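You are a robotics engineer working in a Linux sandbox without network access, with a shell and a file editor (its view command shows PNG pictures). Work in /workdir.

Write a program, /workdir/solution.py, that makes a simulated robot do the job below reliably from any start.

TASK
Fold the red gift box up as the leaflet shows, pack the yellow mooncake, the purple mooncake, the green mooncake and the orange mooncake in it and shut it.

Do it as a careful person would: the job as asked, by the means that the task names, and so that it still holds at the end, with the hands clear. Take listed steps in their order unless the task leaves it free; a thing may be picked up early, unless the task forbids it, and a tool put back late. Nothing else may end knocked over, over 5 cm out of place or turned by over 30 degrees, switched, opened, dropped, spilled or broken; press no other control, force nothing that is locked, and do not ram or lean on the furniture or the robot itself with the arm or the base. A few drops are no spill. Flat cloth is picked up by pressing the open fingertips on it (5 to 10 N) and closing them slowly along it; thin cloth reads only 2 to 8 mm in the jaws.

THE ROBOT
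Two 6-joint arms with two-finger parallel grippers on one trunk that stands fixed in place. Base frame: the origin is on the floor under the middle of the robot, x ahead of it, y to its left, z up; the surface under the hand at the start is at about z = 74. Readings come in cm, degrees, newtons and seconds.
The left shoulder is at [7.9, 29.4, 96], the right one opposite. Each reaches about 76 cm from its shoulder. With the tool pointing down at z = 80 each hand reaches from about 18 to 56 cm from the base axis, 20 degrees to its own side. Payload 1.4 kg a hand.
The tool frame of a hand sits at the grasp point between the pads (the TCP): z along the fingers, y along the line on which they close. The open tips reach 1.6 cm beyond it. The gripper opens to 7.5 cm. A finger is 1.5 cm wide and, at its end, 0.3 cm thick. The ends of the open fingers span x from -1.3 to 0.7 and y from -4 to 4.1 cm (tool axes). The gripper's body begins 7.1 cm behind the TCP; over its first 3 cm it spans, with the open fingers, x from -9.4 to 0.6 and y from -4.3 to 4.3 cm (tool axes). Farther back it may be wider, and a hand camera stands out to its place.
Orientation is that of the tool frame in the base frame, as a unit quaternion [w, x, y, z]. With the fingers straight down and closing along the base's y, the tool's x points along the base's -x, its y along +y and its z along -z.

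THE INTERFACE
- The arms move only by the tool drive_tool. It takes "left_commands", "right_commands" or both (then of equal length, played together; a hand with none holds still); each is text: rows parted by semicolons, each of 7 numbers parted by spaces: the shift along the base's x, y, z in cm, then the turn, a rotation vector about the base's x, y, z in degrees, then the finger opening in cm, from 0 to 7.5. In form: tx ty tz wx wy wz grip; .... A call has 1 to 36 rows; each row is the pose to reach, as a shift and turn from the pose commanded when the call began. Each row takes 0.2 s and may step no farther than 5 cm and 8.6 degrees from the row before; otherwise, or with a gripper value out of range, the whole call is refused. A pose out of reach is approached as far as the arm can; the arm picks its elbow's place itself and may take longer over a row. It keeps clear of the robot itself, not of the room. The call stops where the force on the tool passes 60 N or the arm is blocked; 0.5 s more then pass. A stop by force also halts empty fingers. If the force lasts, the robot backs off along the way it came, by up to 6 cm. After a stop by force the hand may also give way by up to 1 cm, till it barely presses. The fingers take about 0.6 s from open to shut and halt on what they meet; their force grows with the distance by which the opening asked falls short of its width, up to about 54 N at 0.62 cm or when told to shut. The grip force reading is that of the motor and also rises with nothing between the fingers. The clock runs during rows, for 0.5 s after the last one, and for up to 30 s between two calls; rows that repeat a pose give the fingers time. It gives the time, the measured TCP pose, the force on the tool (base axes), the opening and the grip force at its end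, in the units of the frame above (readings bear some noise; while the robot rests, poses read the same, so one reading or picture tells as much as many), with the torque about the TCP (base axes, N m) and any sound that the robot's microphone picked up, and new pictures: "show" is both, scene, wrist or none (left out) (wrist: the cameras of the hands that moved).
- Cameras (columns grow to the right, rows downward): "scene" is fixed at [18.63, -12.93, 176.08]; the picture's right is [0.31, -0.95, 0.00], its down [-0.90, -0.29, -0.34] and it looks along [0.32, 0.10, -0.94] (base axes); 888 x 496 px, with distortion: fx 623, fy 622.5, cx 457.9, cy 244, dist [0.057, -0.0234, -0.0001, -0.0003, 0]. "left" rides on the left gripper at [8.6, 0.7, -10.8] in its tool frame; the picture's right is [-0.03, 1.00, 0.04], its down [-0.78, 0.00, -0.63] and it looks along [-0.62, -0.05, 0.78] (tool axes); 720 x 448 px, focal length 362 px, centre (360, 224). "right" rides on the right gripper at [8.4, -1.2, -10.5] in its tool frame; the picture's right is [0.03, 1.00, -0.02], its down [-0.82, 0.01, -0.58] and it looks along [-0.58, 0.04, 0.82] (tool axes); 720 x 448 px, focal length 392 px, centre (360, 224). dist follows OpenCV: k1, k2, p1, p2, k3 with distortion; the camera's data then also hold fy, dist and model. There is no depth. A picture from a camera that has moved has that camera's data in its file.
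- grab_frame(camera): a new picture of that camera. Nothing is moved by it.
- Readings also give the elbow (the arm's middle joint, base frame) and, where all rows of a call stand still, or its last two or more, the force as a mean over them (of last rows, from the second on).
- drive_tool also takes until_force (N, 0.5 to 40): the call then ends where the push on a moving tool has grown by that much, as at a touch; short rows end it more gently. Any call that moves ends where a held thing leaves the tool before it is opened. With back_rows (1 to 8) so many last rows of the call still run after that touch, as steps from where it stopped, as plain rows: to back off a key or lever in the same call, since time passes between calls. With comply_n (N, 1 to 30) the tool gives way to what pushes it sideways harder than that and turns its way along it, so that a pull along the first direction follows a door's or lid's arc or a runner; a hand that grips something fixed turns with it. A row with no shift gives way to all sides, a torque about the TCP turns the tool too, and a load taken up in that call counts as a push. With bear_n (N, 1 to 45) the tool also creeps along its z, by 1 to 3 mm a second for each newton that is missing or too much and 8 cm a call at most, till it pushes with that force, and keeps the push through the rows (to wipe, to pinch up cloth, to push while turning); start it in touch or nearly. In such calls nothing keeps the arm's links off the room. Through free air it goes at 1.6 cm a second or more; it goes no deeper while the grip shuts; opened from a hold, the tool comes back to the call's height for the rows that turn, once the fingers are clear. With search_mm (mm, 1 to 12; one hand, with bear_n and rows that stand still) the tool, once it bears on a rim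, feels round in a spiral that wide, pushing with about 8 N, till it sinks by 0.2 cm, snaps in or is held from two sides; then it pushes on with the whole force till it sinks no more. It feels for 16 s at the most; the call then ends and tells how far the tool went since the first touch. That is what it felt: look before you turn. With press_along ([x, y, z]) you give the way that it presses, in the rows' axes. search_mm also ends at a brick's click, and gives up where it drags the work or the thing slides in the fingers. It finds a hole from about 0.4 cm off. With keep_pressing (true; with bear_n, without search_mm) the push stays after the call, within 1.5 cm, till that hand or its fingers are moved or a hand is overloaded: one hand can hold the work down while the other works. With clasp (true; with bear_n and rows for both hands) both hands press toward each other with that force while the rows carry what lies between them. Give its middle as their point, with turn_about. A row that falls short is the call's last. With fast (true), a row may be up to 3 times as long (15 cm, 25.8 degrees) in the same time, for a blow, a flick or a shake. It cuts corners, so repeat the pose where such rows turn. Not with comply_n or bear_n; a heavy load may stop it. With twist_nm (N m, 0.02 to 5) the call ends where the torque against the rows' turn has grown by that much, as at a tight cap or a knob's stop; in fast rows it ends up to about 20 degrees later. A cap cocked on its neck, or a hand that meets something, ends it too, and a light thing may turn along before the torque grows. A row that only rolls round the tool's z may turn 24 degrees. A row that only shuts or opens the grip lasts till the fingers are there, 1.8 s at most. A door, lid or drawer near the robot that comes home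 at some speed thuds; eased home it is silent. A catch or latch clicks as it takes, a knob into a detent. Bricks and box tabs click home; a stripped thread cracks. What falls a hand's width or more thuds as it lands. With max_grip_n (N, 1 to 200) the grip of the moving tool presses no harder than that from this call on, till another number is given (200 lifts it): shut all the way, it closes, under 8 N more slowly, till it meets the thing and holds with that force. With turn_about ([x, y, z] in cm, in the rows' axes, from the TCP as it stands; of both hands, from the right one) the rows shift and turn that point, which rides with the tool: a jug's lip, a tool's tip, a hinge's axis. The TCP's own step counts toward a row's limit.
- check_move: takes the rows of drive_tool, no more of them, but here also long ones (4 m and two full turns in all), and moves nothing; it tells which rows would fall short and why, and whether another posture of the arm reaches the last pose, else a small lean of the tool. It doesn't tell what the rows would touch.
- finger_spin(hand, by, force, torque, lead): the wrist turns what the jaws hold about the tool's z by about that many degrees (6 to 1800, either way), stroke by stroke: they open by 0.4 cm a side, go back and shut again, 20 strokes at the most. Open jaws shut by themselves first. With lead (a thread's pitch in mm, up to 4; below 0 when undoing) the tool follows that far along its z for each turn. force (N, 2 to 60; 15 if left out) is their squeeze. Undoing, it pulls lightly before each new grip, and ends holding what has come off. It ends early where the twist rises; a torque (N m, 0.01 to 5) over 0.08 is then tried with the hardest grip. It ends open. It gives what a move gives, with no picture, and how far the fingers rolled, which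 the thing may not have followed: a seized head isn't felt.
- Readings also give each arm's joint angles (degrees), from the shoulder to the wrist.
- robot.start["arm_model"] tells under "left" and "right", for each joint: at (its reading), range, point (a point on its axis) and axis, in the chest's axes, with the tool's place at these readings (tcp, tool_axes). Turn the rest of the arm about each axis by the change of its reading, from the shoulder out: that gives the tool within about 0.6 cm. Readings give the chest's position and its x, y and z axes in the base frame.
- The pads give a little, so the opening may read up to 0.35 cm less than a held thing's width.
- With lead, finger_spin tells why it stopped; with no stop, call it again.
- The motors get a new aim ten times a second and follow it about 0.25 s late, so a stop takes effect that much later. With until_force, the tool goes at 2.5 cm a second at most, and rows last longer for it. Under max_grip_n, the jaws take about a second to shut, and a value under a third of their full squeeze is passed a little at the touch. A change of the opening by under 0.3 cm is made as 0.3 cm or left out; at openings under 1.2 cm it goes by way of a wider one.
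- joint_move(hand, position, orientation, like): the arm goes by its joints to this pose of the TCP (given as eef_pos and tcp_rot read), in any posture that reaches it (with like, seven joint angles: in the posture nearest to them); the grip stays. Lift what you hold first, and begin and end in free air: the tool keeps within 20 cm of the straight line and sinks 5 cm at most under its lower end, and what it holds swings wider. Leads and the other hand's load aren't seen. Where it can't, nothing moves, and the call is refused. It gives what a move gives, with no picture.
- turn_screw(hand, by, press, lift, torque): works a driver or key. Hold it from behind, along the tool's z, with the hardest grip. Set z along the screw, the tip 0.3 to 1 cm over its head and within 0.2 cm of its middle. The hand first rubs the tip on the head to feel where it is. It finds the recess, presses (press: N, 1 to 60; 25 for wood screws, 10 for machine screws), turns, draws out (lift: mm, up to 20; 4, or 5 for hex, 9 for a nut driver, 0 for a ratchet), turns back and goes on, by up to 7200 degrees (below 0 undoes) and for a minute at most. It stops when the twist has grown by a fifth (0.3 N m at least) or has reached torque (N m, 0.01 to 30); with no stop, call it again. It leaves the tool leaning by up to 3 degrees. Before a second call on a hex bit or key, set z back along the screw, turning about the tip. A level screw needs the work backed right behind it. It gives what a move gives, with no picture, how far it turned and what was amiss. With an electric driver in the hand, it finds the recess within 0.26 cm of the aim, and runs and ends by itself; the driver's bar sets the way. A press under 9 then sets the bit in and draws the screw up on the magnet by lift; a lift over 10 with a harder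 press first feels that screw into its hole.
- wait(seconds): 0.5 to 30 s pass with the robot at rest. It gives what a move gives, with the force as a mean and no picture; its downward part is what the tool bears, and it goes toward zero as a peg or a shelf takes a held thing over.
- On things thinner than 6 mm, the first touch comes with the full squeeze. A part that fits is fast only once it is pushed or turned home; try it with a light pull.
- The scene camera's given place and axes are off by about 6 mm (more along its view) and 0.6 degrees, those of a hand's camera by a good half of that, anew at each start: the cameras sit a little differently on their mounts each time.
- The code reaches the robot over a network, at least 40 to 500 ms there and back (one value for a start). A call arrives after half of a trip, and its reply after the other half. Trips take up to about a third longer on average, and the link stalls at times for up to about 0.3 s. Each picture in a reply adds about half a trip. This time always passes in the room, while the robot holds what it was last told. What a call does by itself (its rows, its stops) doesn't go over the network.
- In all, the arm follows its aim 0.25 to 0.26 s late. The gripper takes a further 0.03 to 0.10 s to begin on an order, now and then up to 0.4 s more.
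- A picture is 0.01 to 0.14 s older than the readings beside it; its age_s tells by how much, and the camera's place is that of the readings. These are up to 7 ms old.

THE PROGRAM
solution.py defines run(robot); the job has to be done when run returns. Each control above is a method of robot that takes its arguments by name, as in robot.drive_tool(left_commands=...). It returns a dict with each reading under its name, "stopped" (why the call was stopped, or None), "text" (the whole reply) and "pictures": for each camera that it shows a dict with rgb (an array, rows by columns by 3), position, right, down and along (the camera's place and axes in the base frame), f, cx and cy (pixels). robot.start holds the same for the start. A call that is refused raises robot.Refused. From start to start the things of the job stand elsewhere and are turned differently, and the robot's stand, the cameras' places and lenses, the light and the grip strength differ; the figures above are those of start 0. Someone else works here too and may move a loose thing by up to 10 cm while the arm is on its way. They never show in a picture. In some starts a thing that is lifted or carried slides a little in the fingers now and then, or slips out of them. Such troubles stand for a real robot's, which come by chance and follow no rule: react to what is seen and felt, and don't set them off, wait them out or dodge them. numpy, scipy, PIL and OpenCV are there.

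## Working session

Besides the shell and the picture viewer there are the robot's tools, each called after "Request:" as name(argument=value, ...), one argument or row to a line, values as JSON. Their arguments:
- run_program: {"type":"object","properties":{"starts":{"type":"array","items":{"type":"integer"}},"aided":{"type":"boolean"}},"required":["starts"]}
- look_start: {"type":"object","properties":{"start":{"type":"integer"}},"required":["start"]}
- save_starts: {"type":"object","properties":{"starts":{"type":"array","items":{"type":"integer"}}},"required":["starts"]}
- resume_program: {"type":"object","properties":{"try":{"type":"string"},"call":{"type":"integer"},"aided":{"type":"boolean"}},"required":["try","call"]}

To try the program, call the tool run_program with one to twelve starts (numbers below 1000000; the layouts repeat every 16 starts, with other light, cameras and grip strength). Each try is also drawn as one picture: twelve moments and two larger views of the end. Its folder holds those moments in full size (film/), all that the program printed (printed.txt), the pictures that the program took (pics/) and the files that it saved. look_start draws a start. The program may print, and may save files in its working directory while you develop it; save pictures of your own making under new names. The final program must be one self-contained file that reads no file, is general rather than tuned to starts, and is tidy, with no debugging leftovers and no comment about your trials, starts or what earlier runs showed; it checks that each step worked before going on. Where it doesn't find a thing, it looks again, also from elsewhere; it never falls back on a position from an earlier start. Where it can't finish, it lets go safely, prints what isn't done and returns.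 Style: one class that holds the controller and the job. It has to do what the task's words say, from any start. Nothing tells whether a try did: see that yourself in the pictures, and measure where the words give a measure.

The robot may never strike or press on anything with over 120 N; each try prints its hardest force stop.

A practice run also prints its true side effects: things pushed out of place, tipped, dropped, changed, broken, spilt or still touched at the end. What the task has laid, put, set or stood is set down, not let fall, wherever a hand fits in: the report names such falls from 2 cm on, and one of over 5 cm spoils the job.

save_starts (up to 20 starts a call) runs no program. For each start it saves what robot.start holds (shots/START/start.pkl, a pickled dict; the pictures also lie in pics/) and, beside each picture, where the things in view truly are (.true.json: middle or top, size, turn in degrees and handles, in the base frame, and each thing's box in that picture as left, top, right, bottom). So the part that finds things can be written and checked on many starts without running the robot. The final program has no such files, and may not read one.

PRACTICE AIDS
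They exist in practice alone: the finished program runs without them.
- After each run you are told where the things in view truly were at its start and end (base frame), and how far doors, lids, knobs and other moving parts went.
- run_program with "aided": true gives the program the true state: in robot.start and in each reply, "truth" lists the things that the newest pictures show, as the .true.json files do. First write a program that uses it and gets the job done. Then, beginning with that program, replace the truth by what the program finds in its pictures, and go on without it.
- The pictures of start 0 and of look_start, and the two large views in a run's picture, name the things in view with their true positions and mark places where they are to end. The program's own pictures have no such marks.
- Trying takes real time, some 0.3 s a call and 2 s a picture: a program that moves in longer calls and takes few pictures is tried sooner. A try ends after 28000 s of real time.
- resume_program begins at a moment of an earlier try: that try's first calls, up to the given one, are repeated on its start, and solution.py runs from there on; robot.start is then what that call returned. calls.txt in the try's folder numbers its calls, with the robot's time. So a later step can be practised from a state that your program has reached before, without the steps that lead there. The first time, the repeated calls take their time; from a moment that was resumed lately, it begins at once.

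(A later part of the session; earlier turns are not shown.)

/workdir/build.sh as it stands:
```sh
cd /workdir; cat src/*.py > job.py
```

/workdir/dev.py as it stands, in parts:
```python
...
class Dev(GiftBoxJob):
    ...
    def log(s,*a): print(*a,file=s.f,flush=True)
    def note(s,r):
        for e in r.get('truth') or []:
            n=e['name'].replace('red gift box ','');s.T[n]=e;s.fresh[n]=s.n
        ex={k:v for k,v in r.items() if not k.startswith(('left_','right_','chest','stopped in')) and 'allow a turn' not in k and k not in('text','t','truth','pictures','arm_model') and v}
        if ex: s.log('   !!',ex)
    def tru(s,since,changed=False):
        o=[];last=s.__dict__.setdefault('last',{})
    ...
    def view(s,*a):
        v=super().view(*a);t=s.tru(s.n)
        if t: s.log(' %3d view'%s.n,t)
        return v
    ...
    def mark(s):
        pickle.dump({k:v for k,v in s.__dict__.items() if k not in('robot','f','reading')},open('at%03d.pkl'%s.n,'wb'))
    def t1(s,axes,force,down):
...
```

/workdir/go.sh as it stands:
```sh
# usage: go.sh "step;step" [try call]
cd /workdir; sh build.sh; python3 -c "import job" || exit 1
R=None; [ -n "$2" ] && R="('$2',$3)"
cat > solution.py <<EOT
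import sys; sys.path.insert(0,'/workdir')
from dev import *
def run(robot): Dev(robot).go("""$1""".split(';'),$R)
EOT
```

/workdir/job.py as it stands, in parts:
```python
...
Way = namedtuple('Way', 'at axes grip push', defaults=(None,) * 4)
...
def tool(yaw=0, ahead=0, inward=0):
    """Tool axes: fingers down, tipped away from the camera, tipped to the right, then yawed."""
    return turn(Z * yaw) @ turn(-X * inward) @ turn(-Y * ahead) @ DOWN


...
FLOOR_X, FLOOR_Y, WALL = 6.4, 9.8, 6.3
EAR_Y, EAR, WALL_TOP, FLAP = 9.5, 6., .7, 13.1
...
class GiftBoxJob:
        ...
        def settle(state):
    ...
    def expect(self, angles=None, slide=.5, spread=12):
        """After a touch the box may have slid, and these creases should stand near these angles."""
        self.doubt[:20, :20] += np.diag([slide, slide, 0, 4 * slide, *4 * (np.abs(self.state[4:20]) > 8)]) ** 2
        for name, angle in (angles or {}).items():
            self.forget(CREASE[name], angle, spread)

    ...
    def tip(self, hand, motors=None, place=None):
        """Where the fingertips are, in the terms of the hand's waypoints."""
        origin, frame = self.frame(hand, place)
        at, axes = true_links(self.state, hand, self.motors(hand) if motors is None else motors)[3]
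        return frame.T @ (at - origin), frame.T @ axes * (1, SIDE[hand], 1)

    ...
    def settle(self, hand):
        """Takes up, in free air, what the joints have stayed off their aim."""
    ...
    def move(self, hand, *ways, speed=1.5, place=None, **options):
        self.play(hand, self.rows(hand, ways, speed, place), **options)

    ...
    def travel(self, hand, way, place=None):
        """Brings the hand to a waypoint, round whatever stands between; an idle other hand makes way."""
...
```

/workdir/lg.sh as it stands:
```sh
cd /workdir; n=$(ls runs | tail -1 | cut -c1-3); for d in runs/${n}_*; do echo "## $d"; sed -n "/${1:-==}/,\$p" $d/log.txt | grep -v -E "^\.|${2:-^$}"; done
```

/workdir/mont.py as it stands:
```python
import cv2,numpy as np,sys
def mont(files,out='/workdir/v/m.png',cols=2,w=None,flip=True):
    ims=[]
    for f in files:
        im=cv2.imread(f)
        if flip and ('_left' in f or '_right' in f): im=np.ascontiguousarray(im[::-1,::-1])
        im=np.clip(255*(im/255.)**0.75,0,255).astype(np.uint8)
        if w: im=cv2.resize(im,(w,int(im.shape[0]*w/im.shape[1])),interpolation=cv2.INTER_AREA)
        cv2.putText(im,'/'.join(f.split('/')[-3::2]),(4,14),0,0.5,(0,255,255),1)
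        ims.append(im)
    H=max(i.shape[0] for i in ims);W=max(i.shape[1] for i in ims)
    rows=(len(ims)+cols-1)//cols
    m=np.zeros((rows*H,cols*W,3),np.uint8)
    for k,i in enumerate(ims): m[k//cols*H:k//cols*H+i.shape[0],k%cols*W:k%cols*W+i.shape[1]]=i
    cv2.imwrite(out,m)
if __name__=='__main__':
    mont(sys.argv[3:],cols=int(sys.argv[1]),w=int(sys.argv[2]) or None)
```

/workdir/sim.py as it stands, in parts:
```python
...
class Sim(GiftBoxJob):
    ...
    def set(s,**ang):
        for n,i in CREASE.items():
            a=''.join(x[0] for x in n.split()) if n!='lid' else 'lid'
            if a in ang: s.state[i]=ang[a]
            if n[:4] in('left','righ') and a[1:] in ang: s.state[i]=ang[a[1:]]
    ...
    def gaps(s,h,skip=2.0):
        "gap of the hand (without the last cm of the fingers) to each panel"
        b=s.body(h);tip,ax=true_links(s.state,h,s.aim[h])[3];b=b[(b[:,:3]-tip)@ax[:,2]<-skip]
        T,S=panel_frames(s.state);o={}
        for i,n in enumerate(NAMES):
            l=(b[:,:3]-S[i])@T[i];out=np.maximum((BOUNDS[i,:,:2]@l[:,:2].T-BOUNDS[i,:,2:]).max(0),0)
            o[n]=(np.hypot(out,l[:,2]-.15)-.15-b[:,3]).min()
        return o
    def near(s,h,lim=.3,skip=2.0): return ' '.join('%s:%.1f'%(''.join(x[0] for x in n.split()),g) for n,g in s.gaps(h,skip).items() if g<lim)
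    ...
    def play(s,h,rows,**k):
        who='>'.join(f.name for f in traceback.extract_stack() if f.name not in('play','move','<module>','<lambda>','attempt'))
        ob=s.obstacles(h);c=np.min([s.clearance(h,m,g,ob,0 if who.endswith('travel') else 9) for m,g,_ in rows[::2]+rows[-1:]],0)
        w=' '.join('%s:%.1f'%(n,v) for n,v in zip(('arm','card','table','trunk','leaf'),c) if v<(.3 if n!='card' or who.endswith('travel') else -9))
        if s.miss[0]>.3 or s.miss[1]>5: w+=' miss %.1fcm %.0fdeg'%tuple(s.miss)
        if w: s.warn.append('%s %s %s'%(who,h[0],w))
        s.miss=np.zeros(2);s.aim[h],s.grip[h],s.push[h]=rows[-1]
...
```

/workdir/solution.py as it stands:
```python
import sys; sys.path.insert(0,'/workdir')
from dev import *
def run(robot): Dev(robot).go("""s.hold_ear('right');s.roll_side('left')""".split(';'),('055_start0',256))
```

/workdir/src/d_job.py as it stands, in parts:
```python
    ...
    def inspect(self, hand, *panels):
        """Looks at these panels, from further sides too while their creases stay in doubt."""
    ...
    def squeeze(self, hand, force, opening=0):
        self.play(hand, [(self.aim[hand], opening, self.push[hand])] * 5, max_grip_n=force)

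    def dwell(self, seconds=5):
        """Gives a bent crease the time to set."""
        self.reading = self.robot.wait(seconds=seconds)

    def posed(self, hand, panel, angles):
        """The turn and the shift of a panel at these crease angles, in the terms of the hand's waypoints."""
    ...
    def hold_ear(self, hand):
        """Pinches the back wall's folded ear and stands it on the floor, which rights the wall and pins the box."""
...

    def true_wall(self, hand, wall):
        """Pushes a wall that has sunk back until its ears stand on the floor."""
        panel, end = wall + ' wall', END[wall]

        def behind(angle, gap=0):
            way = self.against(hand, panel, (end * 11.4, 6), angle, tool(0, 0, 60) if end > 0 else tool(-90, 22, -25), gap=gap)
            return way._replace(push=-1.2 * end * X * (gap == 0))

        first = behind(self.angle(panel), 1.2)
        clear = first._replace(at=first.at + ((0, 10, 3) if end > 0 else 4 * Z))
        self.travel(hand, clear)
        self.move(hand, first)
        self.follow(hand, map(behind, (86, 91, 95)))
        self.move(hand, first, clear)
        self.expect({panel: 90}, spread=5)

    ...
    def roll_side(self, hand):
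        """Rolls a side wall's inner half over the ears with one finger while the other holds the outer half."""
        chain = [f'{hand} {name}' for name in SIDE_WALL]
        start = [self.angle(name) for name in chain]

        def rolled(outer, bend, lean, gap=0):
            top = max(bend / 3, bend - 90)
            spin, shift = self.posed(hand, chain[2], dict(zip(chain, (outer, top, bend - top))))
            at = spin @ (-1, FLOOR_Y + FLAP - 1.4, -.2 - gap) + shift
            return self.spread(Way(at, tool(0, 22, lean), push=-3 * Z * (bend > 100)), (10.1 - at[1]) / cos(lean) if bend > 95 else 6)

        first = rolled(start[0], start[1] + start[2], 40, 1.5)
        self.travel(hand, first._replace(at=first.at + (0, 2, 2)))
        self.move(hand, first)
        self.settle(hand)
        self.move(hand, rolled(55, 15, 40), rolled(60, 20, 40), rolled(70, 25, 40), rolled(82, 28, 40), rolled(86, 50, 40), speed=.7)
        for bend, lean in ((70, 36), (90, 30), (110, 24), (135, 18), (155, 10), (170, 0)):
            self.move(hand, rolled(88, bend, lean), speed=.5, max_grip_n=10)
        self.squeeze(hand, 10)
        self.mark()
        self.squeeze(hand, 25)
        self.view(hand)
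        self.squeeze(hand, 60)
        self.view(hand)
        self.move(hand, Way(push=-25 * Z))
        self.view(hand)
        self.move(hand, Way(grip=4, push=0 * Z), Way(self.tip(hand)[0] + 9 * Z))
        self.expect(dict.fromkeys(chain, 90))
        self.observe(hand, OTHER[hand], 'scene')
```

Request:
resume_program(
  try="055_start0",
  call=256,
  aided=true,
)

```text
start 0: the program ran to its end; ended at 555 s after 29 calls; force stops 1, the hardest at 90 N; side effects: moon box is still touched; moon box right back ear is still touched; moon box left inner is still touched; moon box right front ear is still touched; moon box left dust is still touched; picture: runs/057_start0/film.png
truly, at the start (base frame, cm): red gift box middle [41.1, 4.8, 74.2], turned -88.0 degrees; yellow mooncake middle [48.2, 31.4, 75.2], turned -49.0 degrees; red gift box inside top [41.5, 4.8, 74.3], turned -88.0 degrees; purple mooncake middle [59.1, -26.0, 75.2], turned -62.0 degrees; green mooncake middle [50.6, 41.9, 75.2], turned 158.0 degrees; orange mooncake middle [30.7, -20.9, 75.2], turned 83.0 degrees; red gift box right front ear middle [32.0, -7.8, 74.2], turned to -0.0 degrees (shut 90.0, open 0.0); red gift box front wall middle [31.6, 4.5, 74.2], turned to 0.0 degrees (shut 90.0, open 0.0); red gift box left front ear middle [31.3, 16.9, 74.2], turned to -0.0 degrees (shut 90.0, open 0.0); red gift box left wall top middle [40.6, 21.3, 74.2], turned to 0.0 degrees (shut 90.0, open 0.0); red gift box left outer wall middle [40.7, 17.8, 74.2], turned to 0.0 degrees (shut 90.0, open 0.0); red gift box left inner wall middle [40.5, 24.7, 74.2], turned to 0.0 degrees (shut 90.0, open 0.0); red gift box right outer wall middle [41.5, -8.2, 74.2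], turned to 0.0 degrees (shut 90.0, open 0.0); red gift box right wall top middle [41.6, -11.7, 74.2], turned to 0.0 degrees (shut 90.0, open 0.0); red gift box right inner wall middle [41.7, -15.1, 74.2], turned to 0.0 degrees (shut 90.0, open 0.0); red gift box left back ear middle [50.1, 17.4, 74.2], turned to 0.0 degrees (shut 90.0, open 0.0)
truly, at the end (base frame, cm): red gift box middle [44.8, 1.0, 74.2], turned -100.0 degrees; yellow mooncake middle [48.2, 31.4, 75.2], turned -49.0 degrees; purple mooncake middle [58.6, -20.9, 75.2], turned -62.0 degrees; green mooncake middle [50.6, 41.9, 75.2], turned 158.0 degrees; red gift box left front ear middle [43.0, 10.9, 77.2], turned to 90.1 degrees (shut 90.0, open 0.0); red gift box right back ear middle [46.5, -9.1, 77.1], turned to 88.8 degrees (shut 90.0, open 0.0); red gift box left outer wall middle [46.5, 10.6, 77.4], turned to 90.5 degrees (shut 90.0, open 0.0); red gift box left inner wall middle [46.4, 9.9, 77.8], turned to 122.1 degrees (shut 90.0, open 0.0); red gift box right outer wall middle [42.5, -11.8, 74.2], turned to 0.0 degrees (shut 90.0, open 0.0); red gift box right front ear middle [39.7, -7.8, 77.2], turned to 88.5 degrees (shut 90.0, open 0.0); red gift box left wall top middle [46.5, 10.3, 80.7], turned to 55.2 degrees (shut 90.0, open 0.0); red gift box right wall top middle [41.9, -15.3, 74.2], turned to 0.2 degrees (shut 90.0, open 0.0); red gift box front wall middle [38.5, 2.1, 77.3], turned to 90.5 degrees (shut 90.0, open 0.0); red gift box right inner wall middle [41.3, -18.5, 75.3], turned to 20.7 degrees (shut 90.0, open 0.0); red gift box back wall middle [51.0, -0.2, 77.4], turned to 91.4 degrees (shut 90.0, open 0.0); red gift box right lid wing middle [49.0, -11.0, 86.9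], turned to 0.1 degrees (shut 90.0, open 0.0)
truly, parts that move: red gift box right front ear turns from 90 (shut) to 0 (open) degrees: -0 at the start, -0 to 88.8 on the way, 88.5 at the end; red gift box front wall turns from 90 (shut) to 0 (open) degrees: 0 at the start, 0 to 90.5 on the way, 90.5 at the end; red gift box left front ear turns from 90 (shut) to 0 (open) degrees: -0 at the start, -0 to 90.1 on the way, 90.1 at the end; red gift box left wall top turns from 90 (shut) to 0 (open) degrees: 0 at the start, 0 to 57.8 on the way, 55.2 at the end; red gift box left outer wall turns from 90 (shut) to 0 (open) degrees: 0 at the start, 0 to 90.5 on the way, 90.5 at the end; red gift box left inner wall turns from 90 (shut) to 0 (open) degrees: 0 at the start, 0 to 135.1 on the way, 122.1 at the end; red gift box right outer wall turns from 90 (shut) to 0 (open) degrees: 0 at the start, 0 to 0 on the way, 0 at the end; red gift box right wall top turns from 90 (shut) to 0 (open) degrees: 0 at the start, 0 to 0.2 on the way, 0.2 at the end
```

```bash
cd /workdir && sh lg.sh == "settle|follow" | cut -c1-140;  python3 mont.py 3 500 $(ls runs/057_start0/pics/*left.png | tail -4 | head -3)
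```

```text
## runs/057_start0
== s.hold_ear('right') from call 256 t 512.6
 257 travel r 4.3,9.8,9.5 e -0.3,0.3,-0.5 w3.1   LIM4 
 258 hold_ear r 5.3,9.4,4.6 e 0.1,-0.1,0.1 w3.1   
 263 squeeze r 5.1,9.6,4.0 e -0.1,0.0,-0.5 w0.2   rbe=90
 264 hold_ear r 1.1,10.3,0.9 e -1.3,0.8,-1.5 w0.2   box(44.5 1.7 74.2 -8 t0) bw=92
 267 OBS ls 0.90 -0.1,-0.8,-0.1,-0.2 fw=91 bw=91 lfe=86 lbe=86 llw=25 low=45 liw=24? rfe=89? rbe=90? riw=20 0.4s
== s.roll_side('left') from call 267 t 527.5
 269 roll_side l -1.3,20.0,6.9 e -0.3,-0.3,-0.1 w6.0   
 271 roll_side l 0.2,12.2,9.0 e 1.2,3.0,0.2 w6.0   lfe=89 llw=94 low=82 lbe=89
 272 roll_side l 0.9,9.3,8.2 e 1.9,1.4,0.8 w6.0   box(44.8 0.9 74.2 -10 t0) liw=32 lwt=9 llw=166 low=90
 273 roll_side l 0.7,8.4,7.4 e 1.7,0.8,1.3 w6.0   liw=44 lwt=18 llw=172
 274 roll_side l 0.8,8.0,6.6 e 1.8,0.5,1.9 w5.7   liw=56 lwt=21
 275 roll_side l -0.4,7.9,3.5 e 0.6,-0.1,0.2 w4.5   liw=112 llw=135 low=85
 276 roll_side l -0.9,8.1,2.5 e 0.1,-0.4,0.0 w3.3   liw=133 lwt=17 low=90
 277 roll_side l -1.0,8.3,2.1 e 0.0,-0.7,0.0 w2.3   liw=135 lwt=24
 278 squeeze l -0.9,8.6,2.1 e 0.1,-0.5,0.0 w2.0   liw=132 lwt=32
 279 squeeze l -1.0,9.0,2.0 e 0.0,-0.1,-0.1 w0.9   liw=124 lwt=54
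 280 view llw=142
 281 squeeze l -1.0,9.1,2.0 e 0.0,-0.0,-0.1 w0.8   lwt=57
 283 roll_side l -1.7,9.2,1.3 e -0.7,0.1,-0.8 w0.8   liw=122
   !! {'stopped': 'stopped in row 2 (left hand): the force on the tool passed its limit at 90 N (the readings are from after the stop); the 
 285 roll_side l -2.2,9.3,0.3 e 0.0,0.0,0.0 w1.9   llw=136
EXC Unfinished('the left hand was stopped: stopped in row 2 (left hand): the force on the tool passed its limit at 90 N (the readings are fr
```

View /workdir/v/m.png

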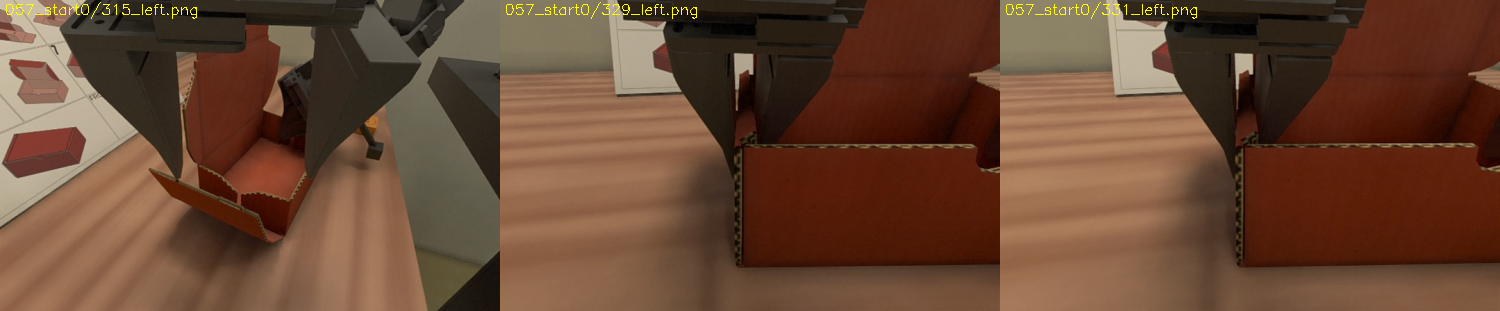

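```bash
cd /workdir && python3 - <<'E'
s=open('src/d_job.py').read()
s=s.replace("at = spin @ (-1, FLOOR_Y + FLAP - 1.4, -.2 - gap) + shift","at = spin @ (2, FLOOR_Y + FLAP - 1.5, -.2 - gap) + shift").replace("Way(at, tool(0, 22, lean), push","Way(at, tool(0, 45, lean), push")
a=s.index("        self.squeeze(hand, 10)\n        self.mark()")
s=s[:a]+'''        self.squeeze(hand, 10)
        self.squeeze(hand, 30)
        self.dwell()
'''
open('src/d_job.py','w').write(s)
s=open('dev.py').read()
a=s.index("    def t1(")
s=s[:a]+'''    def t1(s,grip,h='left'):
        s.move(h,Way(grip=grip),Way(),Way(),Way());s.view(h)
        s.move(h,Way(s.tip(h)[0]*(1,1,0)+.8*Z,push=0*Z),speed=.4);s.view(h)
        for f in (10,20,30,40):
            s.move(h,Way(push=-f*Z));s.log('   F',s.reading[h+'_wrist_force']);s.view(h)
        s.log(s.reading['text'][:900])
        s.move(h,Way(push=0*Z),Way(grip=4),Way(),Way());s.view(h)
'''
s=s.replace("        if ex: s.log('   !!',ex)","        if ex: s.log('   !!',ex)\n        elif re.search('click|thud|crack|sound|heard',r.get('text','')): s.log('   !! snd',re.findall('.{0,30}(?:click|thud|crack).{0,30}',r['text']))")
open('dev.py','w').write(s)
E
sh go.sh "s.roll_side('left');s.t1(1.3)" 057_start0 267
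```

```text
(no output)
```

Request:
resume_program(
  try="057_start0",
  call=267,
  aided=true,
)

```text
start 0: the program ran to its end; ended at 566 s after 22 calls; force stops 0; side effects: moon box right back ear is still touched; moon box right front ear is still touched; moon box left inner is still touched; picture: runs/058_start0/film.png
truly, at the start (base frame, cm): red gift box middle [41.1, 4.8, 74.2], turned -88.0 degrees; yellow mooncake middle [48.2, 31.4, 75.2], turned -49.0 degrees; red gift box inside top [41.5, 4.8, 74.3], turned -88.0 degrees; purple mooncake middle [59.1, -26.0, 75.2], turned -62.0 degrees; green mooncake middle [50.6, 41.9, 75.2], turned 158.0 degrees; orange mooncake middle [30.7, -20.9, 75.2], turned 83.0 degrees; red gift box right front ear middle [32.0, -7.8, 74.2], turned to -0.0 degrees (shut 90.0, open 0.0); red gift box front wall middle [31.6, 4.5, 74.2], turned to 0.0 degrees (shut 90.0, open 0.0); red gift box left front ear middle [31.3, 16.9, 74.2], turned to -0.0 degrees (shut 90.0, open 0.0); red gift box left wall top middle [40.6, 21.3, 74.2], turned to 0.0 degrees (shut 90.0, open 0.0); red gift box left outer wall middle [40.7, 17.8, 74.2], turned to 0.0 degrees (shut 90.0, open 0.0); red gift box left inner wall middle [40.5, 24.7, 74.2], turned to 0.0 degrees (shut 90.0, open 0.0); red gift box right outer wall middle [41.5, -8.2, 74.2], turned to 0.0 degrees (shut 90.0, open 0.0); red gift box right wall top middle [41.6, -11.7, 74.2], turned to 0.0 degrees (shut 90.0, open 0.0); red gift box right inner wall middle [41.7, -15.1, 74.2], turned to 0.0 degrees (shut 90.0, open 0.0); red gift box left back ear middle [50.1, 17.4, 74.2], turned to 0.0 degrees (shut 90.0, open 0.0)
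truly, at the end (base frame, cm): red gift box middle [45.8, 0.0, 74.2], turned -105.0 degrees; yellow mooncake middle [48.2, 31.4, 75.2], turned -49.0 degrees; purple mooncake middle [58.6, -20.9, 75.2], turned -62.0 degrees; green mooncake middle [50.6, 41.9, 75.2], turned 158.0 degrees; red gift box right back ear middle [46.7, -10.1, 77.1], turned to 87.9 degrees (shut 90.0, open 0.0); red gift box left wall top middle [49.7, 14.8, 78.1], turned to 8.4 degrees (shut 90.0, open 0.0); red gift box right outer wall middle [42.5, -12.5, 74.2], turned to 0.0 degrees (shut 90.0, open 0.0); red gift box right front ear middle [40.0, -8.4, 77.2], turned to 87.7 degrees (shut 90.0, open 0.0); red gift box left inner wall middle [49.3, 13.2, 80.8], turned to 82.0 degrees (shut 90.0, open 0.0); red gift box left outer wall middle [49.0, 12.0, 76.0], turned to 35.2 degrees (shut 90.0, open 0.0); red gift box right wall top middle [41.6, -15.9, 74.2], turned to 0.2 degrees (shut 90.0, open 0.0); red gift box left back ear middle [51.6, 8.4, 77.1], turned to 87.7 degrees (shut 90.0, open 0.0); red gift box left front ear middle [44.9, 10.2, 77.2], turned to 87.1 degrees (shut 90.0, open 0.0); red gift box right inner wall middle [40.8, -19.0, 75.3], turned to 20.7 degrees (shut 90.0, open 0.0); red gift box back wall middle [51.9, -1.6, 77.4], turned to 91.5 degrees (shut 90.0, open 0.0); red gift box left lid wing middle [52.7, 8.9, 86.8], turned to 45.1 degrees (shut 90.0, open 0.0)
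truly, parts that move: red gift box right front ear turns from 90 (shut) to 0 (open) degrees: -0 at the start, -0 to 88.8 on the way, 87.7 at the end; red gift box front wall turns from 90 (shut) to 0 (open) degrees: 0 at the start, 0 to 91.1 on the way, 91.1 at the end; red gift box left front ear turns from 90 (shut) to 0 (open) degrees: -0 at the start, -0 to 89.3 on the way, 87.1 at the end; red gift box left wall top turns from 90 (shut) to 0 (open) degrees: 0 at the start, 0 to 13.9 on the way, 8.4 at the end; red gift box left outer wall turns from 90 (shut) to 0 (open) degrees: 0 at the start, 0 to 83.6 on the way, 35.2 at the end; red gift box left inner wall turns from 90 (shut) to 0 (open) degrees: 0 at the start, 0 to 83.9 on the way, 82 at the end; red gift box right outer wall turns from 90 (shut) to 0 (open) degrees: 0 at the start, 0 to 0.1 on the way, 0 at the end; red gift box right wall top turns from 90 (shut) to 0 (open) degrees: 0 at the start, 0 to 0.2 on the way, 0.2 at the end
```

```bash
cd /workdir && sh lg.sh == "settle|follow|^(left|right|chest)" | cut -c1-200;  python3 mont.py 3 500 $(ls runs/058_start0/pics/*left.png | sed -n '2p;6p;7p')
```

```text
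## runs/058_start0
== s.roll_side('left') from call 267 t 527.8
 269 roll_side l 1.7,20.0,6.7 e -0.3,-0.3,-0.2 w6.0   
 271 roll_side l 3.7,11.9,9.6 e 1.7,2.6,0.9 w6.0   box(44.8 1.4 74.2 -10 t0) llw=93 low=83 lbe=89 lfe=89
 272 roll_side l 4.9,11.4,9.5 e 2.9,3.3,2.1 w6.0   box(45.3 1.0 74.2 -13 t0) rbe=87 rfe=86
 273 roll_side l 5.9,11.4,9.2 e 3.9,3.7,3.1 w6.0   
 274 roll_side l 6.2,11.4,8.5 e 4.2,3.7,3.7 w5.6   
 275 roll_side l 6.5,11.8,7.7 e 4.5,3.8,4.3 w4.5   liw=32 lwt=7 low=76
 276 roll_side l 6.7,12.2,7.2 e 4.7,3.7,4.7 w3.3   liw=44 llw=96 lwt=13 low=67
 277 roll_side l 6.6,12.7,6.7 e 4.6,3.6,4.5 w2.2   liw=59 llw=98 low=60
 278 squeeze l 6.4,12.0,6.3 e 4.4,2.9,4.1 w0.0   liw=63 llw=94 low=58
 279 squeeze l 6.4,12.0,6.3 e 4.4,2.9,4.1 w0.0   
== s.t1(1.3) from call 280 t 555.7
 281 t1 l 6.4,12.6,6.4 e 4.4,3.5,4.2 w1.2   llw=99
 282 view fw=91
 283 t1 l 9.6,13.2,5.5 e 3.2,0.6,4.7 w1.2   box(46.0 0.2 74.2 -16 t0) liw=72 llw=65 lwt=9 low=46
 285 t1 l 9.5,13.1,5.0 e 3.1,0.5,4.2 w1.2   llw=63
   F [-10.0, 9.8, 23.2]
 287 t1 l 8.8,13.8,3.4 e 2.4,1.3,2.6 w1.2   liw=76 llw=47 low=39
   F [-6.3, 10.5, 28.1]
   !! {'stopped': 'stopped in row 4 (left hand): the arm was blocked; the commanded pose is now the measured one', 'stops so far': 1}
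 289 t1 l 7.2,15.4,2.7 e 0.0,0.0,0.0 w1.3   rfe=88 liw=84 llw=45 low=33 lfe=87
EXC Unfinished('the left hand was stopped: stopped in row 4 (left hand): the arm was blocked; the commanded pose is now the measured one') [('t1', 76), ('move', 731), ('play', 43), ('play', 692)]
```

View /workdir/v/m.png

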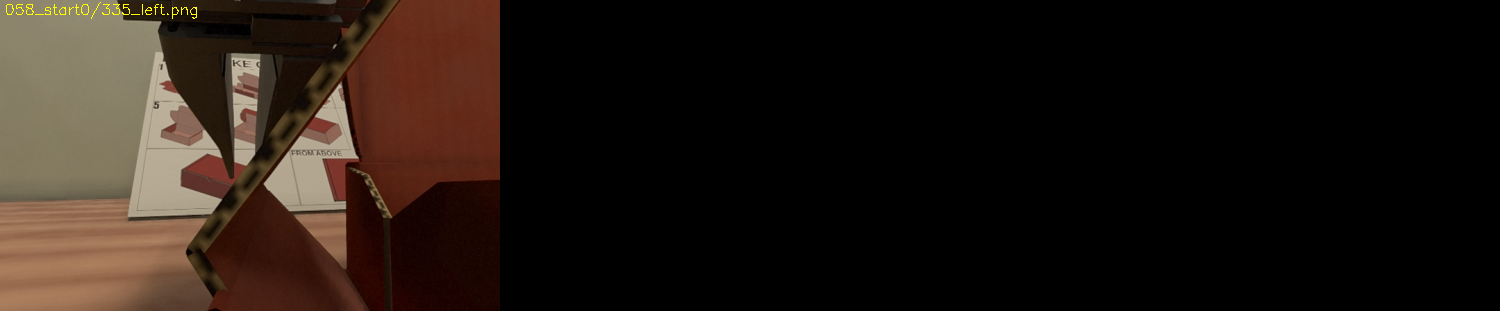

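```bash
cd /workdir && python3 - <<'E'
s=open('src/d_job.py').read()
s=s.replace("at = spin @ (2, FLOOR_Y + FLAP - 1.5, -.2 - gap) + shift","at = spin @ (-.3, FLOOR_Y + FLAP - 1.5, -.2 - gap) + shift")
open('src/d_job.py','w').write(s)
s=open('dev.py').read()
s=s.replace("s.move(h,Way(grip=grip),Way(),Way(),Way());s.view(h)","s.move(h,Way(grip=grip,push=0*Z),Way(),Way(),Way((1.8,s.tip(h)[0][1],2.2)),speed=.7);s.view(h)")
open('dev.py','w').write(s)
s=open('sim.py').read()
s=s.replace("        if w: s.warn","""        if getattr(s,'watch',None) and not who.endswith('travel'):
            o={}
            for r in rows:
                s.aim[h],s.grip[h]=r[:2]
                for n,g in s.gaps(h).items(): o[n]=min(g,o.get(n,9))
            w+=''.join(' %s:%.1f'%(''.join(x[0] for x in n.split()),g) for n,g in o.items() if g<1.2 and re.search(s.watch,n))
        if w: s.warn""")
open('sim.py','w').write(s)
E
cat > t8.py <<'E'
from sim import *
s=Sim((45,0,74,0),bw=47,fw=91,fe=87,be=87,lw=25,low=46,iw=21);s.watch='wing|front|back wall|lid'
s.hold_ear('right');s.set(bw=91);print(s.near('right',1.2));s.roll_side('left');print(*s.warn,sep='\n')
E
sh go.sh "s.roll_side('left');s.t1(1.3)" 057_start0 267; python3 t8.py
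```

```text
rfe:-0.3 rbe:-0.2
hold_ear r  rlw:0.7
hold_ear r  rfe:-0.3
roll_side l  lfe:1.0
roll_side l  lfe:0.7
roll_side l  lfe:0.6
roll_side l  fw:1.0 lfe:0.4
roll_side l  fw:0.6 lfe:0.2
roll_side>squeeze l  fw:0.6 lfe:-0.8
roll_side>squeeze l  fw:0.6 lfe:-0.8
```

Request:
resume_program(
  try="057_start0",
  call=267,
  aided=true,
)

```text
start 0: the program ran to its end; ended at 567 s after 24 calls; force stops 0; side effects: moon box right front ear is still touched; moon box right back ear is still touched; moon box left roll is still touched; moon box left inner is still touched; picture: runs/059_start0/film.png
truly, at the start (base frame, cm): red gift box middle [41.1, 4.8, 74.2], turned -88.0 degrees; yellow mooncake middle [48.2, 31.4, 75.2], turned -49.0 degrees; red gift box inside top [41.5, 4.8, 74.3], turned -88.0 degrees; purple mooncake middle [59.1, -26.0, 75.2], turned -62.0 degrees; green mooncake middle [50.6, 41.9, 75.2], turned 158.0 degrees; orange mooncake middle [30.7, -20.9, 75.2], turned 83.0 degrees; red gift box right front ear middle [32.0, -7.8, 74.2], turned to -0.0 degrees (shut 90.0, open 0.0); red gift box front wall middle [31.6, 4.5, 74.2], turned to 0.0 degrees (shut 90.0, open 0.0); red gift box left front ear middle [31.3, 16.9, 74.2], turned to -0.0 degrees (shut 90.0, open 0.0); red gift box left wall top middle [40.6, 21.3, 74.2], turned to 0.0 degrees (shut 90.0, open 0.0); red gift box left outer wall middle [40.7, 17.8, 74.2], turned to 0.0 degrees (shut 90.0, open 0.0); red gift box left inner wall middle [40.5, 24.7, 74.2], turned to 0.0 degrees (shut 90.0, open 0.0); red gift box right outer wall middle [41.5, -8.2, 74.2], turned to 0.0 degrees (shut 90.0, open 0.0); red gift box right wall top middle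 [41.6, -11.7, 74.2], turned to 0.0 degrees (shut 90.0, open 0.0); red gift box right inner wall middle [41.7, -15.1, 74.2], turned to 0.0 degrees (shut 90.0, open 0.0); red gift box left back ear middle [50.1, 17.4, 74.2], turned to 0.0 degrees (shut 90.0, open 0.0)
truly, at the end (base frame, cm): red gift box middle [45.1, 0.7, 74.2], turned -102.0 degrees; yellow mooncake middle [48.2, 31.4, 75.2], turned -49.0 degrees; purple mooncake middle [58.6, -20.9, 75.2], turned -62.0 degrees; green mooncake middle [50.6, 41.9, 75.2], turned 158.0 degrees; red gift box right back ear middle [46.5, -9.4, 77.1], turned to 88.1 degrees (shut 90.0, open 0.0); red gift box right outer wall middle [42.5, -12.0, 74.2], turned to 0.0 degrees (shut 90.0, open 0.0); red gift box left outer wall middle [47.1, 10.3, 77.4], turned to 90.0 degrees (shut 90.0, open 0.0); red gift box right front ear middle [39.8, -8.0, 77.2], turned to 87.4 degrees (shut 90.0, open 0.0); red gift box left back ear middle [50.4, 9.3, 77.1], turned to 89.6 degrees (shut 90.0, open 0.0); red gift box left front ear middle [43.7, 10.7, 77.2], turned to 89.6 degrees (shut 90.0, open 0.0); red gift box left wall top middle [47.1, 10.3, 80.9], turned to 3.0 degrees (shut 90.0, open 0.0); red gift box right wall top middle [41.8, -15.4, 74.2], turned to 0.2 degrees (shut 90.0, open 0.0); red gift box left inner wall middle [46.9, 9.1, 84.0], turned to 19.6 degrees (shut 90.0, open 0.0); red gift box right inner wall middle [41.1, -18.6, 75.3], turned to 20.7 degrees (shut 90.0, open 0.0); red gift box back wall middle [51.3, -0.6, 77.4], turned to 91.8 degrees (shut 90.0, open 0.0); red gift box right lid wing middle [49.4, -11.5, 86.9], turned to 0.1 degrees (shut 90.0, open 0.0)
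truly, parts that move: red gift box right front ear turns from 90 (shut) to 0 (open) degrees: -0 at the start, -0 to 88.7 on the way, 87.4 at the end; red gift box front wall turns from 90 (shut) to 0 (open) degrees: 0 at the start, 0 to 91 on the way, 91 at the end; red gift box left front ear turns from 90 (shut) to 0 (open) degrees: -0 at the start, -0 to 90.4 on the way, 89.6 at the end; red gift box left wall top turns from 90 (shut) to 0 (open) degrees: 0 at the start, -2.8 to 12 on the way, 3 at the end; red gift box left outer wall turns from 90 (shut) to 0 (open) degrees: 0 at the start, 0 to 90.5 on the way, 90 at the end; red gift box left inner wall turns from 90 (shut) to 0 (open) degrees: 0 at the start, 0 to 35.4 on the way, 19.6 at the end; red gift box right outer wall turns from 90 (shut) to 0 (open) degrees: 0 at the start, 0 to 0 on the way, 0 at the end; red gift box right wall top turns from 90 (shut) to 0 (open) degrees: 0 at the start, 0 to 0.2 on the way, 0.2 at the end
```

```bash
cd /workdir && sh lg.sh == "settle|follow|^(left|right|chest)" | cut -c1-200
```

```text
## runs/059_start0
== s.roll_side('left') from call 267 t 527.8
 269 roll_side l -0.5,20.0,6.8 e -0.2,-0.3,-0.1 w6.0   
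 271 roll_side l 1.3,12.0,9.3 e 1.6,2.7,0.7 w6.0   box(44.7 1.5 74.2 -10 t0) llw=93 low=84 lfe=89 lbe=89
 272 roll_side l 2.6,11.5,9.3 e 2.9,3.4,1.9 w6.0   box(45.2 0.9 74.2 -13 t0) rbe=87 rfe=86
 273 roll_side l 3.5,11.3,9.0 e 3.8,3.6,2.9 w5.9   liw=10 lwt=-3 low=90
 274 roll_side l 3.9,10.9,8.4 e 4.2,3.2,3.6 w5.6   liw=15 llw=134 lwt=1
 275 roll_side l 4.0,10.7,7.0 e 4.3,2.7,3.6 w4.2   liw=18 llw=148 lwt=5
 276 roll_side l 4.0,10.4,6.8 e 4.3,1.9,4.2 w3.2   liw=23 llw=159 lwt=7
 277 roll_side l 3.8,10.2,6.4 e 4.1,1.1,4.3 w2.2   liw=31 llw=168 lwt=10
 278 squeeze l 3.1,10.0,5.3 e 3.4,0.9,3.2 w0.0   liw=35 llw=172
 279 squeeze l 3.1,10.0,5.3 e 3.4,0.9,3.2 w0.0   
== s.t1(1.3) from call 280 t 555.6
 281 t1 l 4.0,11.0,4.8 e 2.2,1.1,2.6 w1.3   liw=30 lwt=12
 282 view fw=91
 283 t1 l 6.4,11.9,3.5 e 2.4,0.9,2.7 w1.3   
 285 t1 l 6.2,12.1,2.7 e 2.2,1.1,1.9 w1.3   
   F [-1.0, 5.1, 14.9]
 286 view liw=26 lwt=9
 287 t1 l 4.3,12.9,0.1 e 0.2,1.8,-0.7 w1.4   liw=20 llw=164
   F [5.1, 7.6, 20.4]
 289 t1 l 3.7,12.7,-0.8 e -0.4,1.6,-1.6 w1.4   
   F [8.6, 6.6, 27.5]
   !! {'stopped': 'stopped in row 4 (left hand): the arm was blocked; the commanded pose is now the measured one', 'stops so far': 1}
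 291 t1 l 3.5,12.9,0.0 e 0.0,0.0,0.0 w1.4   llw=153 lwt=3
EXC Unfinished('the left hand was stopped: stopped in row 4 (left hand): the arm was blocked; the commanded pose is now the measured one') [('t1', 76), ('move', 731), ('play', 43), ('play', 692)]
```

```bash
cd /workdir && python3 - <<'E'
s=open('src/d_job.py').read()
def cut(t,name,nxt): return t[t.index("    def %s("%name):t.index("    def %s("%nxt)]
s=s.replace(cut(s,'hold_ear','true_wall'),'''    def astride_ear(self, hand, wall, fold=90, grip=0):
        ear = hand + ' back ear'
        spin, shift = self.posed(hand, ear, {'back wall': wall, ear: fold})
        return Way(spin @ (8.7, EAR_Y + 3.9, CARD / 2) + shift, tool(0, wall - 40), grip)

    def hold_ear(self, hand):
        """Pinches the back wall's folded ear, the handle by which the wall is righted and the box held."""
        way = self.astride_ear(hand, self.angle('back wall'), self.angle(hand + ' back ear'), 3)
        self.travel(hand, way._replace(at=way.at - 5.5 * way.axes[:, 2]))
        self.move(hand, way, speed=1)
        self.settle(hand)
        self.squeeze(hand, 50)
        self.lower_ear(hand, 72)
        self.inspect(OTHER[hand], OTHER[hand] + ' outer wall')

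    def lower_ear(self, hand, wall):
        self.move(hand, *(self.astride_ear(hand, angle)._replace(push=(30 - angle) / 4.5 * Z)
                          for angle in np.linspace(self.angle('back wall'), wall, 6)), speed=.7)
        self.expect({'back wall': wall, hand + ' back ear': 90}, 1, 5)

''')
s=s.replace('''speed=.5, max_grip_n=10)
        self.squeeze(hand, 10)
''','''speed=.5, max_grip_n=10)
            if bend == 110 and self.grip[OTHER[hand]] == 0:
                self.lower_ear(OTHER[hand], 91)
        self.squeeze(hand, 10)
''')
open('src/d_job.py','w').write(s)
E
sh go.sh "s.hold_ear('right');s.roll_side('left');s.t1(1.3)" 055_start0 256
```

```text
(no output)
```

Request:
resume_program(
  try="055_start0",
  call=256,
  aided=true,
)

```text
start 0: the program ran to its end; ended at 568 s after 37 calls; force stops 0; side effects: moon box right front ear is still touched; moon box right back ear is still touched; moon box left side is still touched; moon box left inner is still touched; moon box left roll is still touched; picture: runs/060_start0/film.png
truly, at the start (base frame, cm): red gift box middle [41.1, 4.8, 74.2], turned -88.0 degrees; yellow mooncake middle [48.2, 31.4, 75.2], turned -49.0 degrees; red gift box inside top [41.5, 4.8, 74.3], turned -88.0 degrees; purple mooncake middle [59.1, -26.0, 75.2], turned -62.0 degrees; green mooncake middle [50.6, 41.9, 75.2], turned 158.0 degrees; orange mooncake middle [30.7, -20.9, 75.2], turned 83.0 degrees; red gift box right front ear middle [32.0, -7.8, 74.2], turned to -0.0 degrees (shut 90.0, open 0.0); red gift box front wall middle [31.6, 4.5, 74.2], turned to 0.0 degrees (shut 90.0, open 0.0); red gift box left front ear middle [31.3, 16.9, 74.2], turned to -0.0 degrees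 (shut 90.0, open 0.0); red gift box left wall top middle [40.6, 21.3, 74.2], turned to 0.0 degrees (shut 90.0, open 0.0); red gift box left outer wall middle [40.7, 17.8, 74.2], turned to 0.0 degrees (shut 90.0, open 0.0); red gift box left inner wall middle [40.5, 24.7, 74.2], turned to 0.0 degrees (shut 90.0, open 0.0); red gift box right outer wall middle [41.5, -8.2, 74.2], turned to 0.0 degrees (shut 90.0, open 0.0); red gift box right wall top middle [41.6, -11.7, 74.2], turned to 0.0 degrees (shut 90.0, open 0.0); red gift box right inner wall middle [41.7, -15.1, 74.2], turned to 0.0 degrees (shut 90.0, open 0.0); red gift box left back ear middle [50.1, 17.4, 74.2], turned to 0.0 degrees (shut 90.0, open 0.0)
truly, at the end (base frame, cm): red gift box middle [45.3, 1.7, 74.2], turned -102.0 degrees; yellow mooncake middle [48.2, 31.4, 75.2], turned -49.0 degrees; purple mooncake middle [58.6, -20.9, 75.2], turned -62.0 degrees; green mooncake middle [50.6, 41.9, 75.2], turned 158.0 degrees; red gift box left outer wall middle [47.5, 11.3, 77.4], turned to 90.1 degrees (shut 90.0, open 0.0); red gift box left inner wall middle [47.3, 10.5, 77.7], turned to 115.8 degrees (shut 90.0, open 0.0); red gift box right back ear middle [47.1, -8.6, 77.6], turned to 86.6 degrees (shut 90.0, open 0.0); red gift box left front ear middle [44.0, 11.7, 77.1], turned to 89.7 degrees (shut 90.0, open 0.0); red gift box left wall top middle [47.4, 11.0, 80.7], turned to 60.2 degrees (shut 90.0, open 0.0); red gift box right outer wall middle [42.5, -11.0, 74.2], turned to 0.5 degrees (shut 90.0, open 0.0); red gift box right front ear middle [39.8, -7.1, 77.2], turned to 85.0 degrees (shut 90.0, open 0.0); red gift box right wall top middle [41.8, -14.4, 74.3], turned to 0.2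 degrees (shut 90.0, open 0.0); red gift box right inner wall middle [41.1, -17.6, 75.4], turned to 20.7 degrees (shut 90.0, open 0.0); red gift box front wall middle [39.2, 3.0, 77.3], turned to 91.4 degrees (shut 90.0, open 0.0); red gift box back wall middle [52.0, 0.2, 77.3], turned to 82.8 degrees (shut 90.0, open 0.0); red gift box right lid wing middle [50.8, -10.8, 86.8], turned to 0.1 degrees (shut 90.0, open 0.0)
truly, parts that move: red gift box right front ear turns from 90 (shut) to 0 (open) degrees: -0 at the start, -0 to 88.8 on the way, 85 at the end; red gift box front wall turns from 90 (shut) to 0 (open) degrees: 0 at the start, 0 to 91.9 on the way, 91.4 at the end; red gift box left front ear turns from 90 (shut) to 0 (open) degrees: -0 at the start, -0 to 90 on the way, 89.7 at the end; red gift box left wall top turns from 90 (shut) to 0 (open) degrees: 0 at the start, 0 to 60.2 on the way, 60.2 at the end; red gift box left outer wall turns from 90 (shut) to 0 (open) degrees: 0 at the start, 0 to 90.5 on the way, 90.1 at the end; red gift box left inner wall turns from 90 (shut) to 0 (open) degrees: 0 at the start, 0 to 128 on the way, 115.8 at the end; red gift box right outer wall turns from 90 (shut) to 0 (open) degrees: 0 at the start, 0 to 0.5 on the way, 0.5 at the end; red gift box right wall top turns from 90 (shut) to 0 (open) degrees: 0 at the start, 0 to 0.2 on the way, 0.2 at the end
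```

```bash
cd /workdir && sh lg.sh == "settle|follow|^(left|right|chest)" | cut -c1-200
```

```text
## runs/060_start0
== s.hold_ear('right') from call 256 t 512.6
 257 travel r 4.3,9.8,9.5 e -0.3,0.3,-0.5 w3.1   LIM4 
 258 hold_ear r 5.3,9.4,4.6 e 0.1,-0.1,0.1 w3.1   
 263 squeeze r 5.1,9.6,4.1 e -0.1,-0.0,-0.5 w0.2   rbe=90
 264 lower_ear r 2.9,9.9,2.6 e -0.5,0.4,-1.0 w0.2   box(45.4 1.8 74.2 -8 t0) bw=73
 267 OBS ls 0.93 -0.2,-0.6,-0.1,-0.4 fw=91 bw=72 lfe=86 lbe=87 llw=24 low=46 liw=26?(21) rfe=89? rbe=90? riw=21 0.3s
== s.roll_side('left') from call 267 t 526.4
 269 roll_side l -0.7,19.9,6.6 e -0.4,-0.3,-0.3 w6.0   
 274 roll_side l -0.1,9.4,8.8 e 0.2,0.0,0.2 w6.0   liw=34 lwt=8 lfe=90 low=90 lbe=91
 275 roll_side l 0.8,7.9,8.5 e 1.1,-0.2,1.1 w6.0   liw=43 lwt=13
 276 roll_side l 1.0,7.5,7.4 e 1.3,-0.2,1.3 w6.0   liw=58
 277 roll_side l -0.0,7.6,4.8 e 0.3,-0.0,-0.1 w5.4   liw=95
 278 lower_ear r 2.3,10.0,1.9 e -0.1,0.5,-0.5 w0.3   box(45.1 1.6 74.2 -12 t0) rbe=86 fw=92 liw=107 lwt=11 low=87 lbe=89
 279 roll_side l -0.7,8.0,2.8 e -0.4,-0.0,-0.6 w4.2   rfe=87 liw=128 low=90
 280 roll_side l -0.7,8.3,2.3 e -0.4,-0.3,-0.2 w3.1   lwt=22
 281 roll_side l -0.6,8.6,2.0 e -0.3,-0.4,-0.1 w2.4   liw=126 lwt=35
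 282 squeeze l -0.6,9.1,1.8 e -0.3,0.0,-0.3 w1.6   lwt=47
 283 squeeze l -0.7,9.3,1.7 e -0.4,0.2,-0.5 w0.9   liw=123 lwt=57
== s.t1(1.3) from call 284 t 559.1
 285 t1 l 0.6,9.5,1.4 e -1.2,0.3,-0.8 w1.3   box(45.4 1.6 74.2 -13 t0) rfe=85 liw=121
 287 t1 l 0.9,9.4,1.5 e 0.3,-0.1,0.7 w1.3   liw=118
 289 t1 l 0.7,9.3,1.3 e 0.0,-0.2,0.5 w1.3   lwt=59
   F [0.0, -0.3, 18.4]
 291 t1 l -0.1,9.4,0.4 e -0.7,-0.1,-0.4 w1.3   liw=116
   F [1.6, -1.0, 25.4]
   !! {'stopped': 'stopped in row 4 (left hand): the arm was blocked; the commanded pose is now the measured one', 'stops so far': 1}
 293 t1 l 0.7,9.3,1.5 e 0.0,0.0,0.0 w1.3   
EXC Unfinished('the left hand was stopped: stopped in row 4 (left hand): the arm was blocked; the commanded pose is now the measured one') [('t1', 76), ('move', 731), ('play', 43), ('play', 692)]
```

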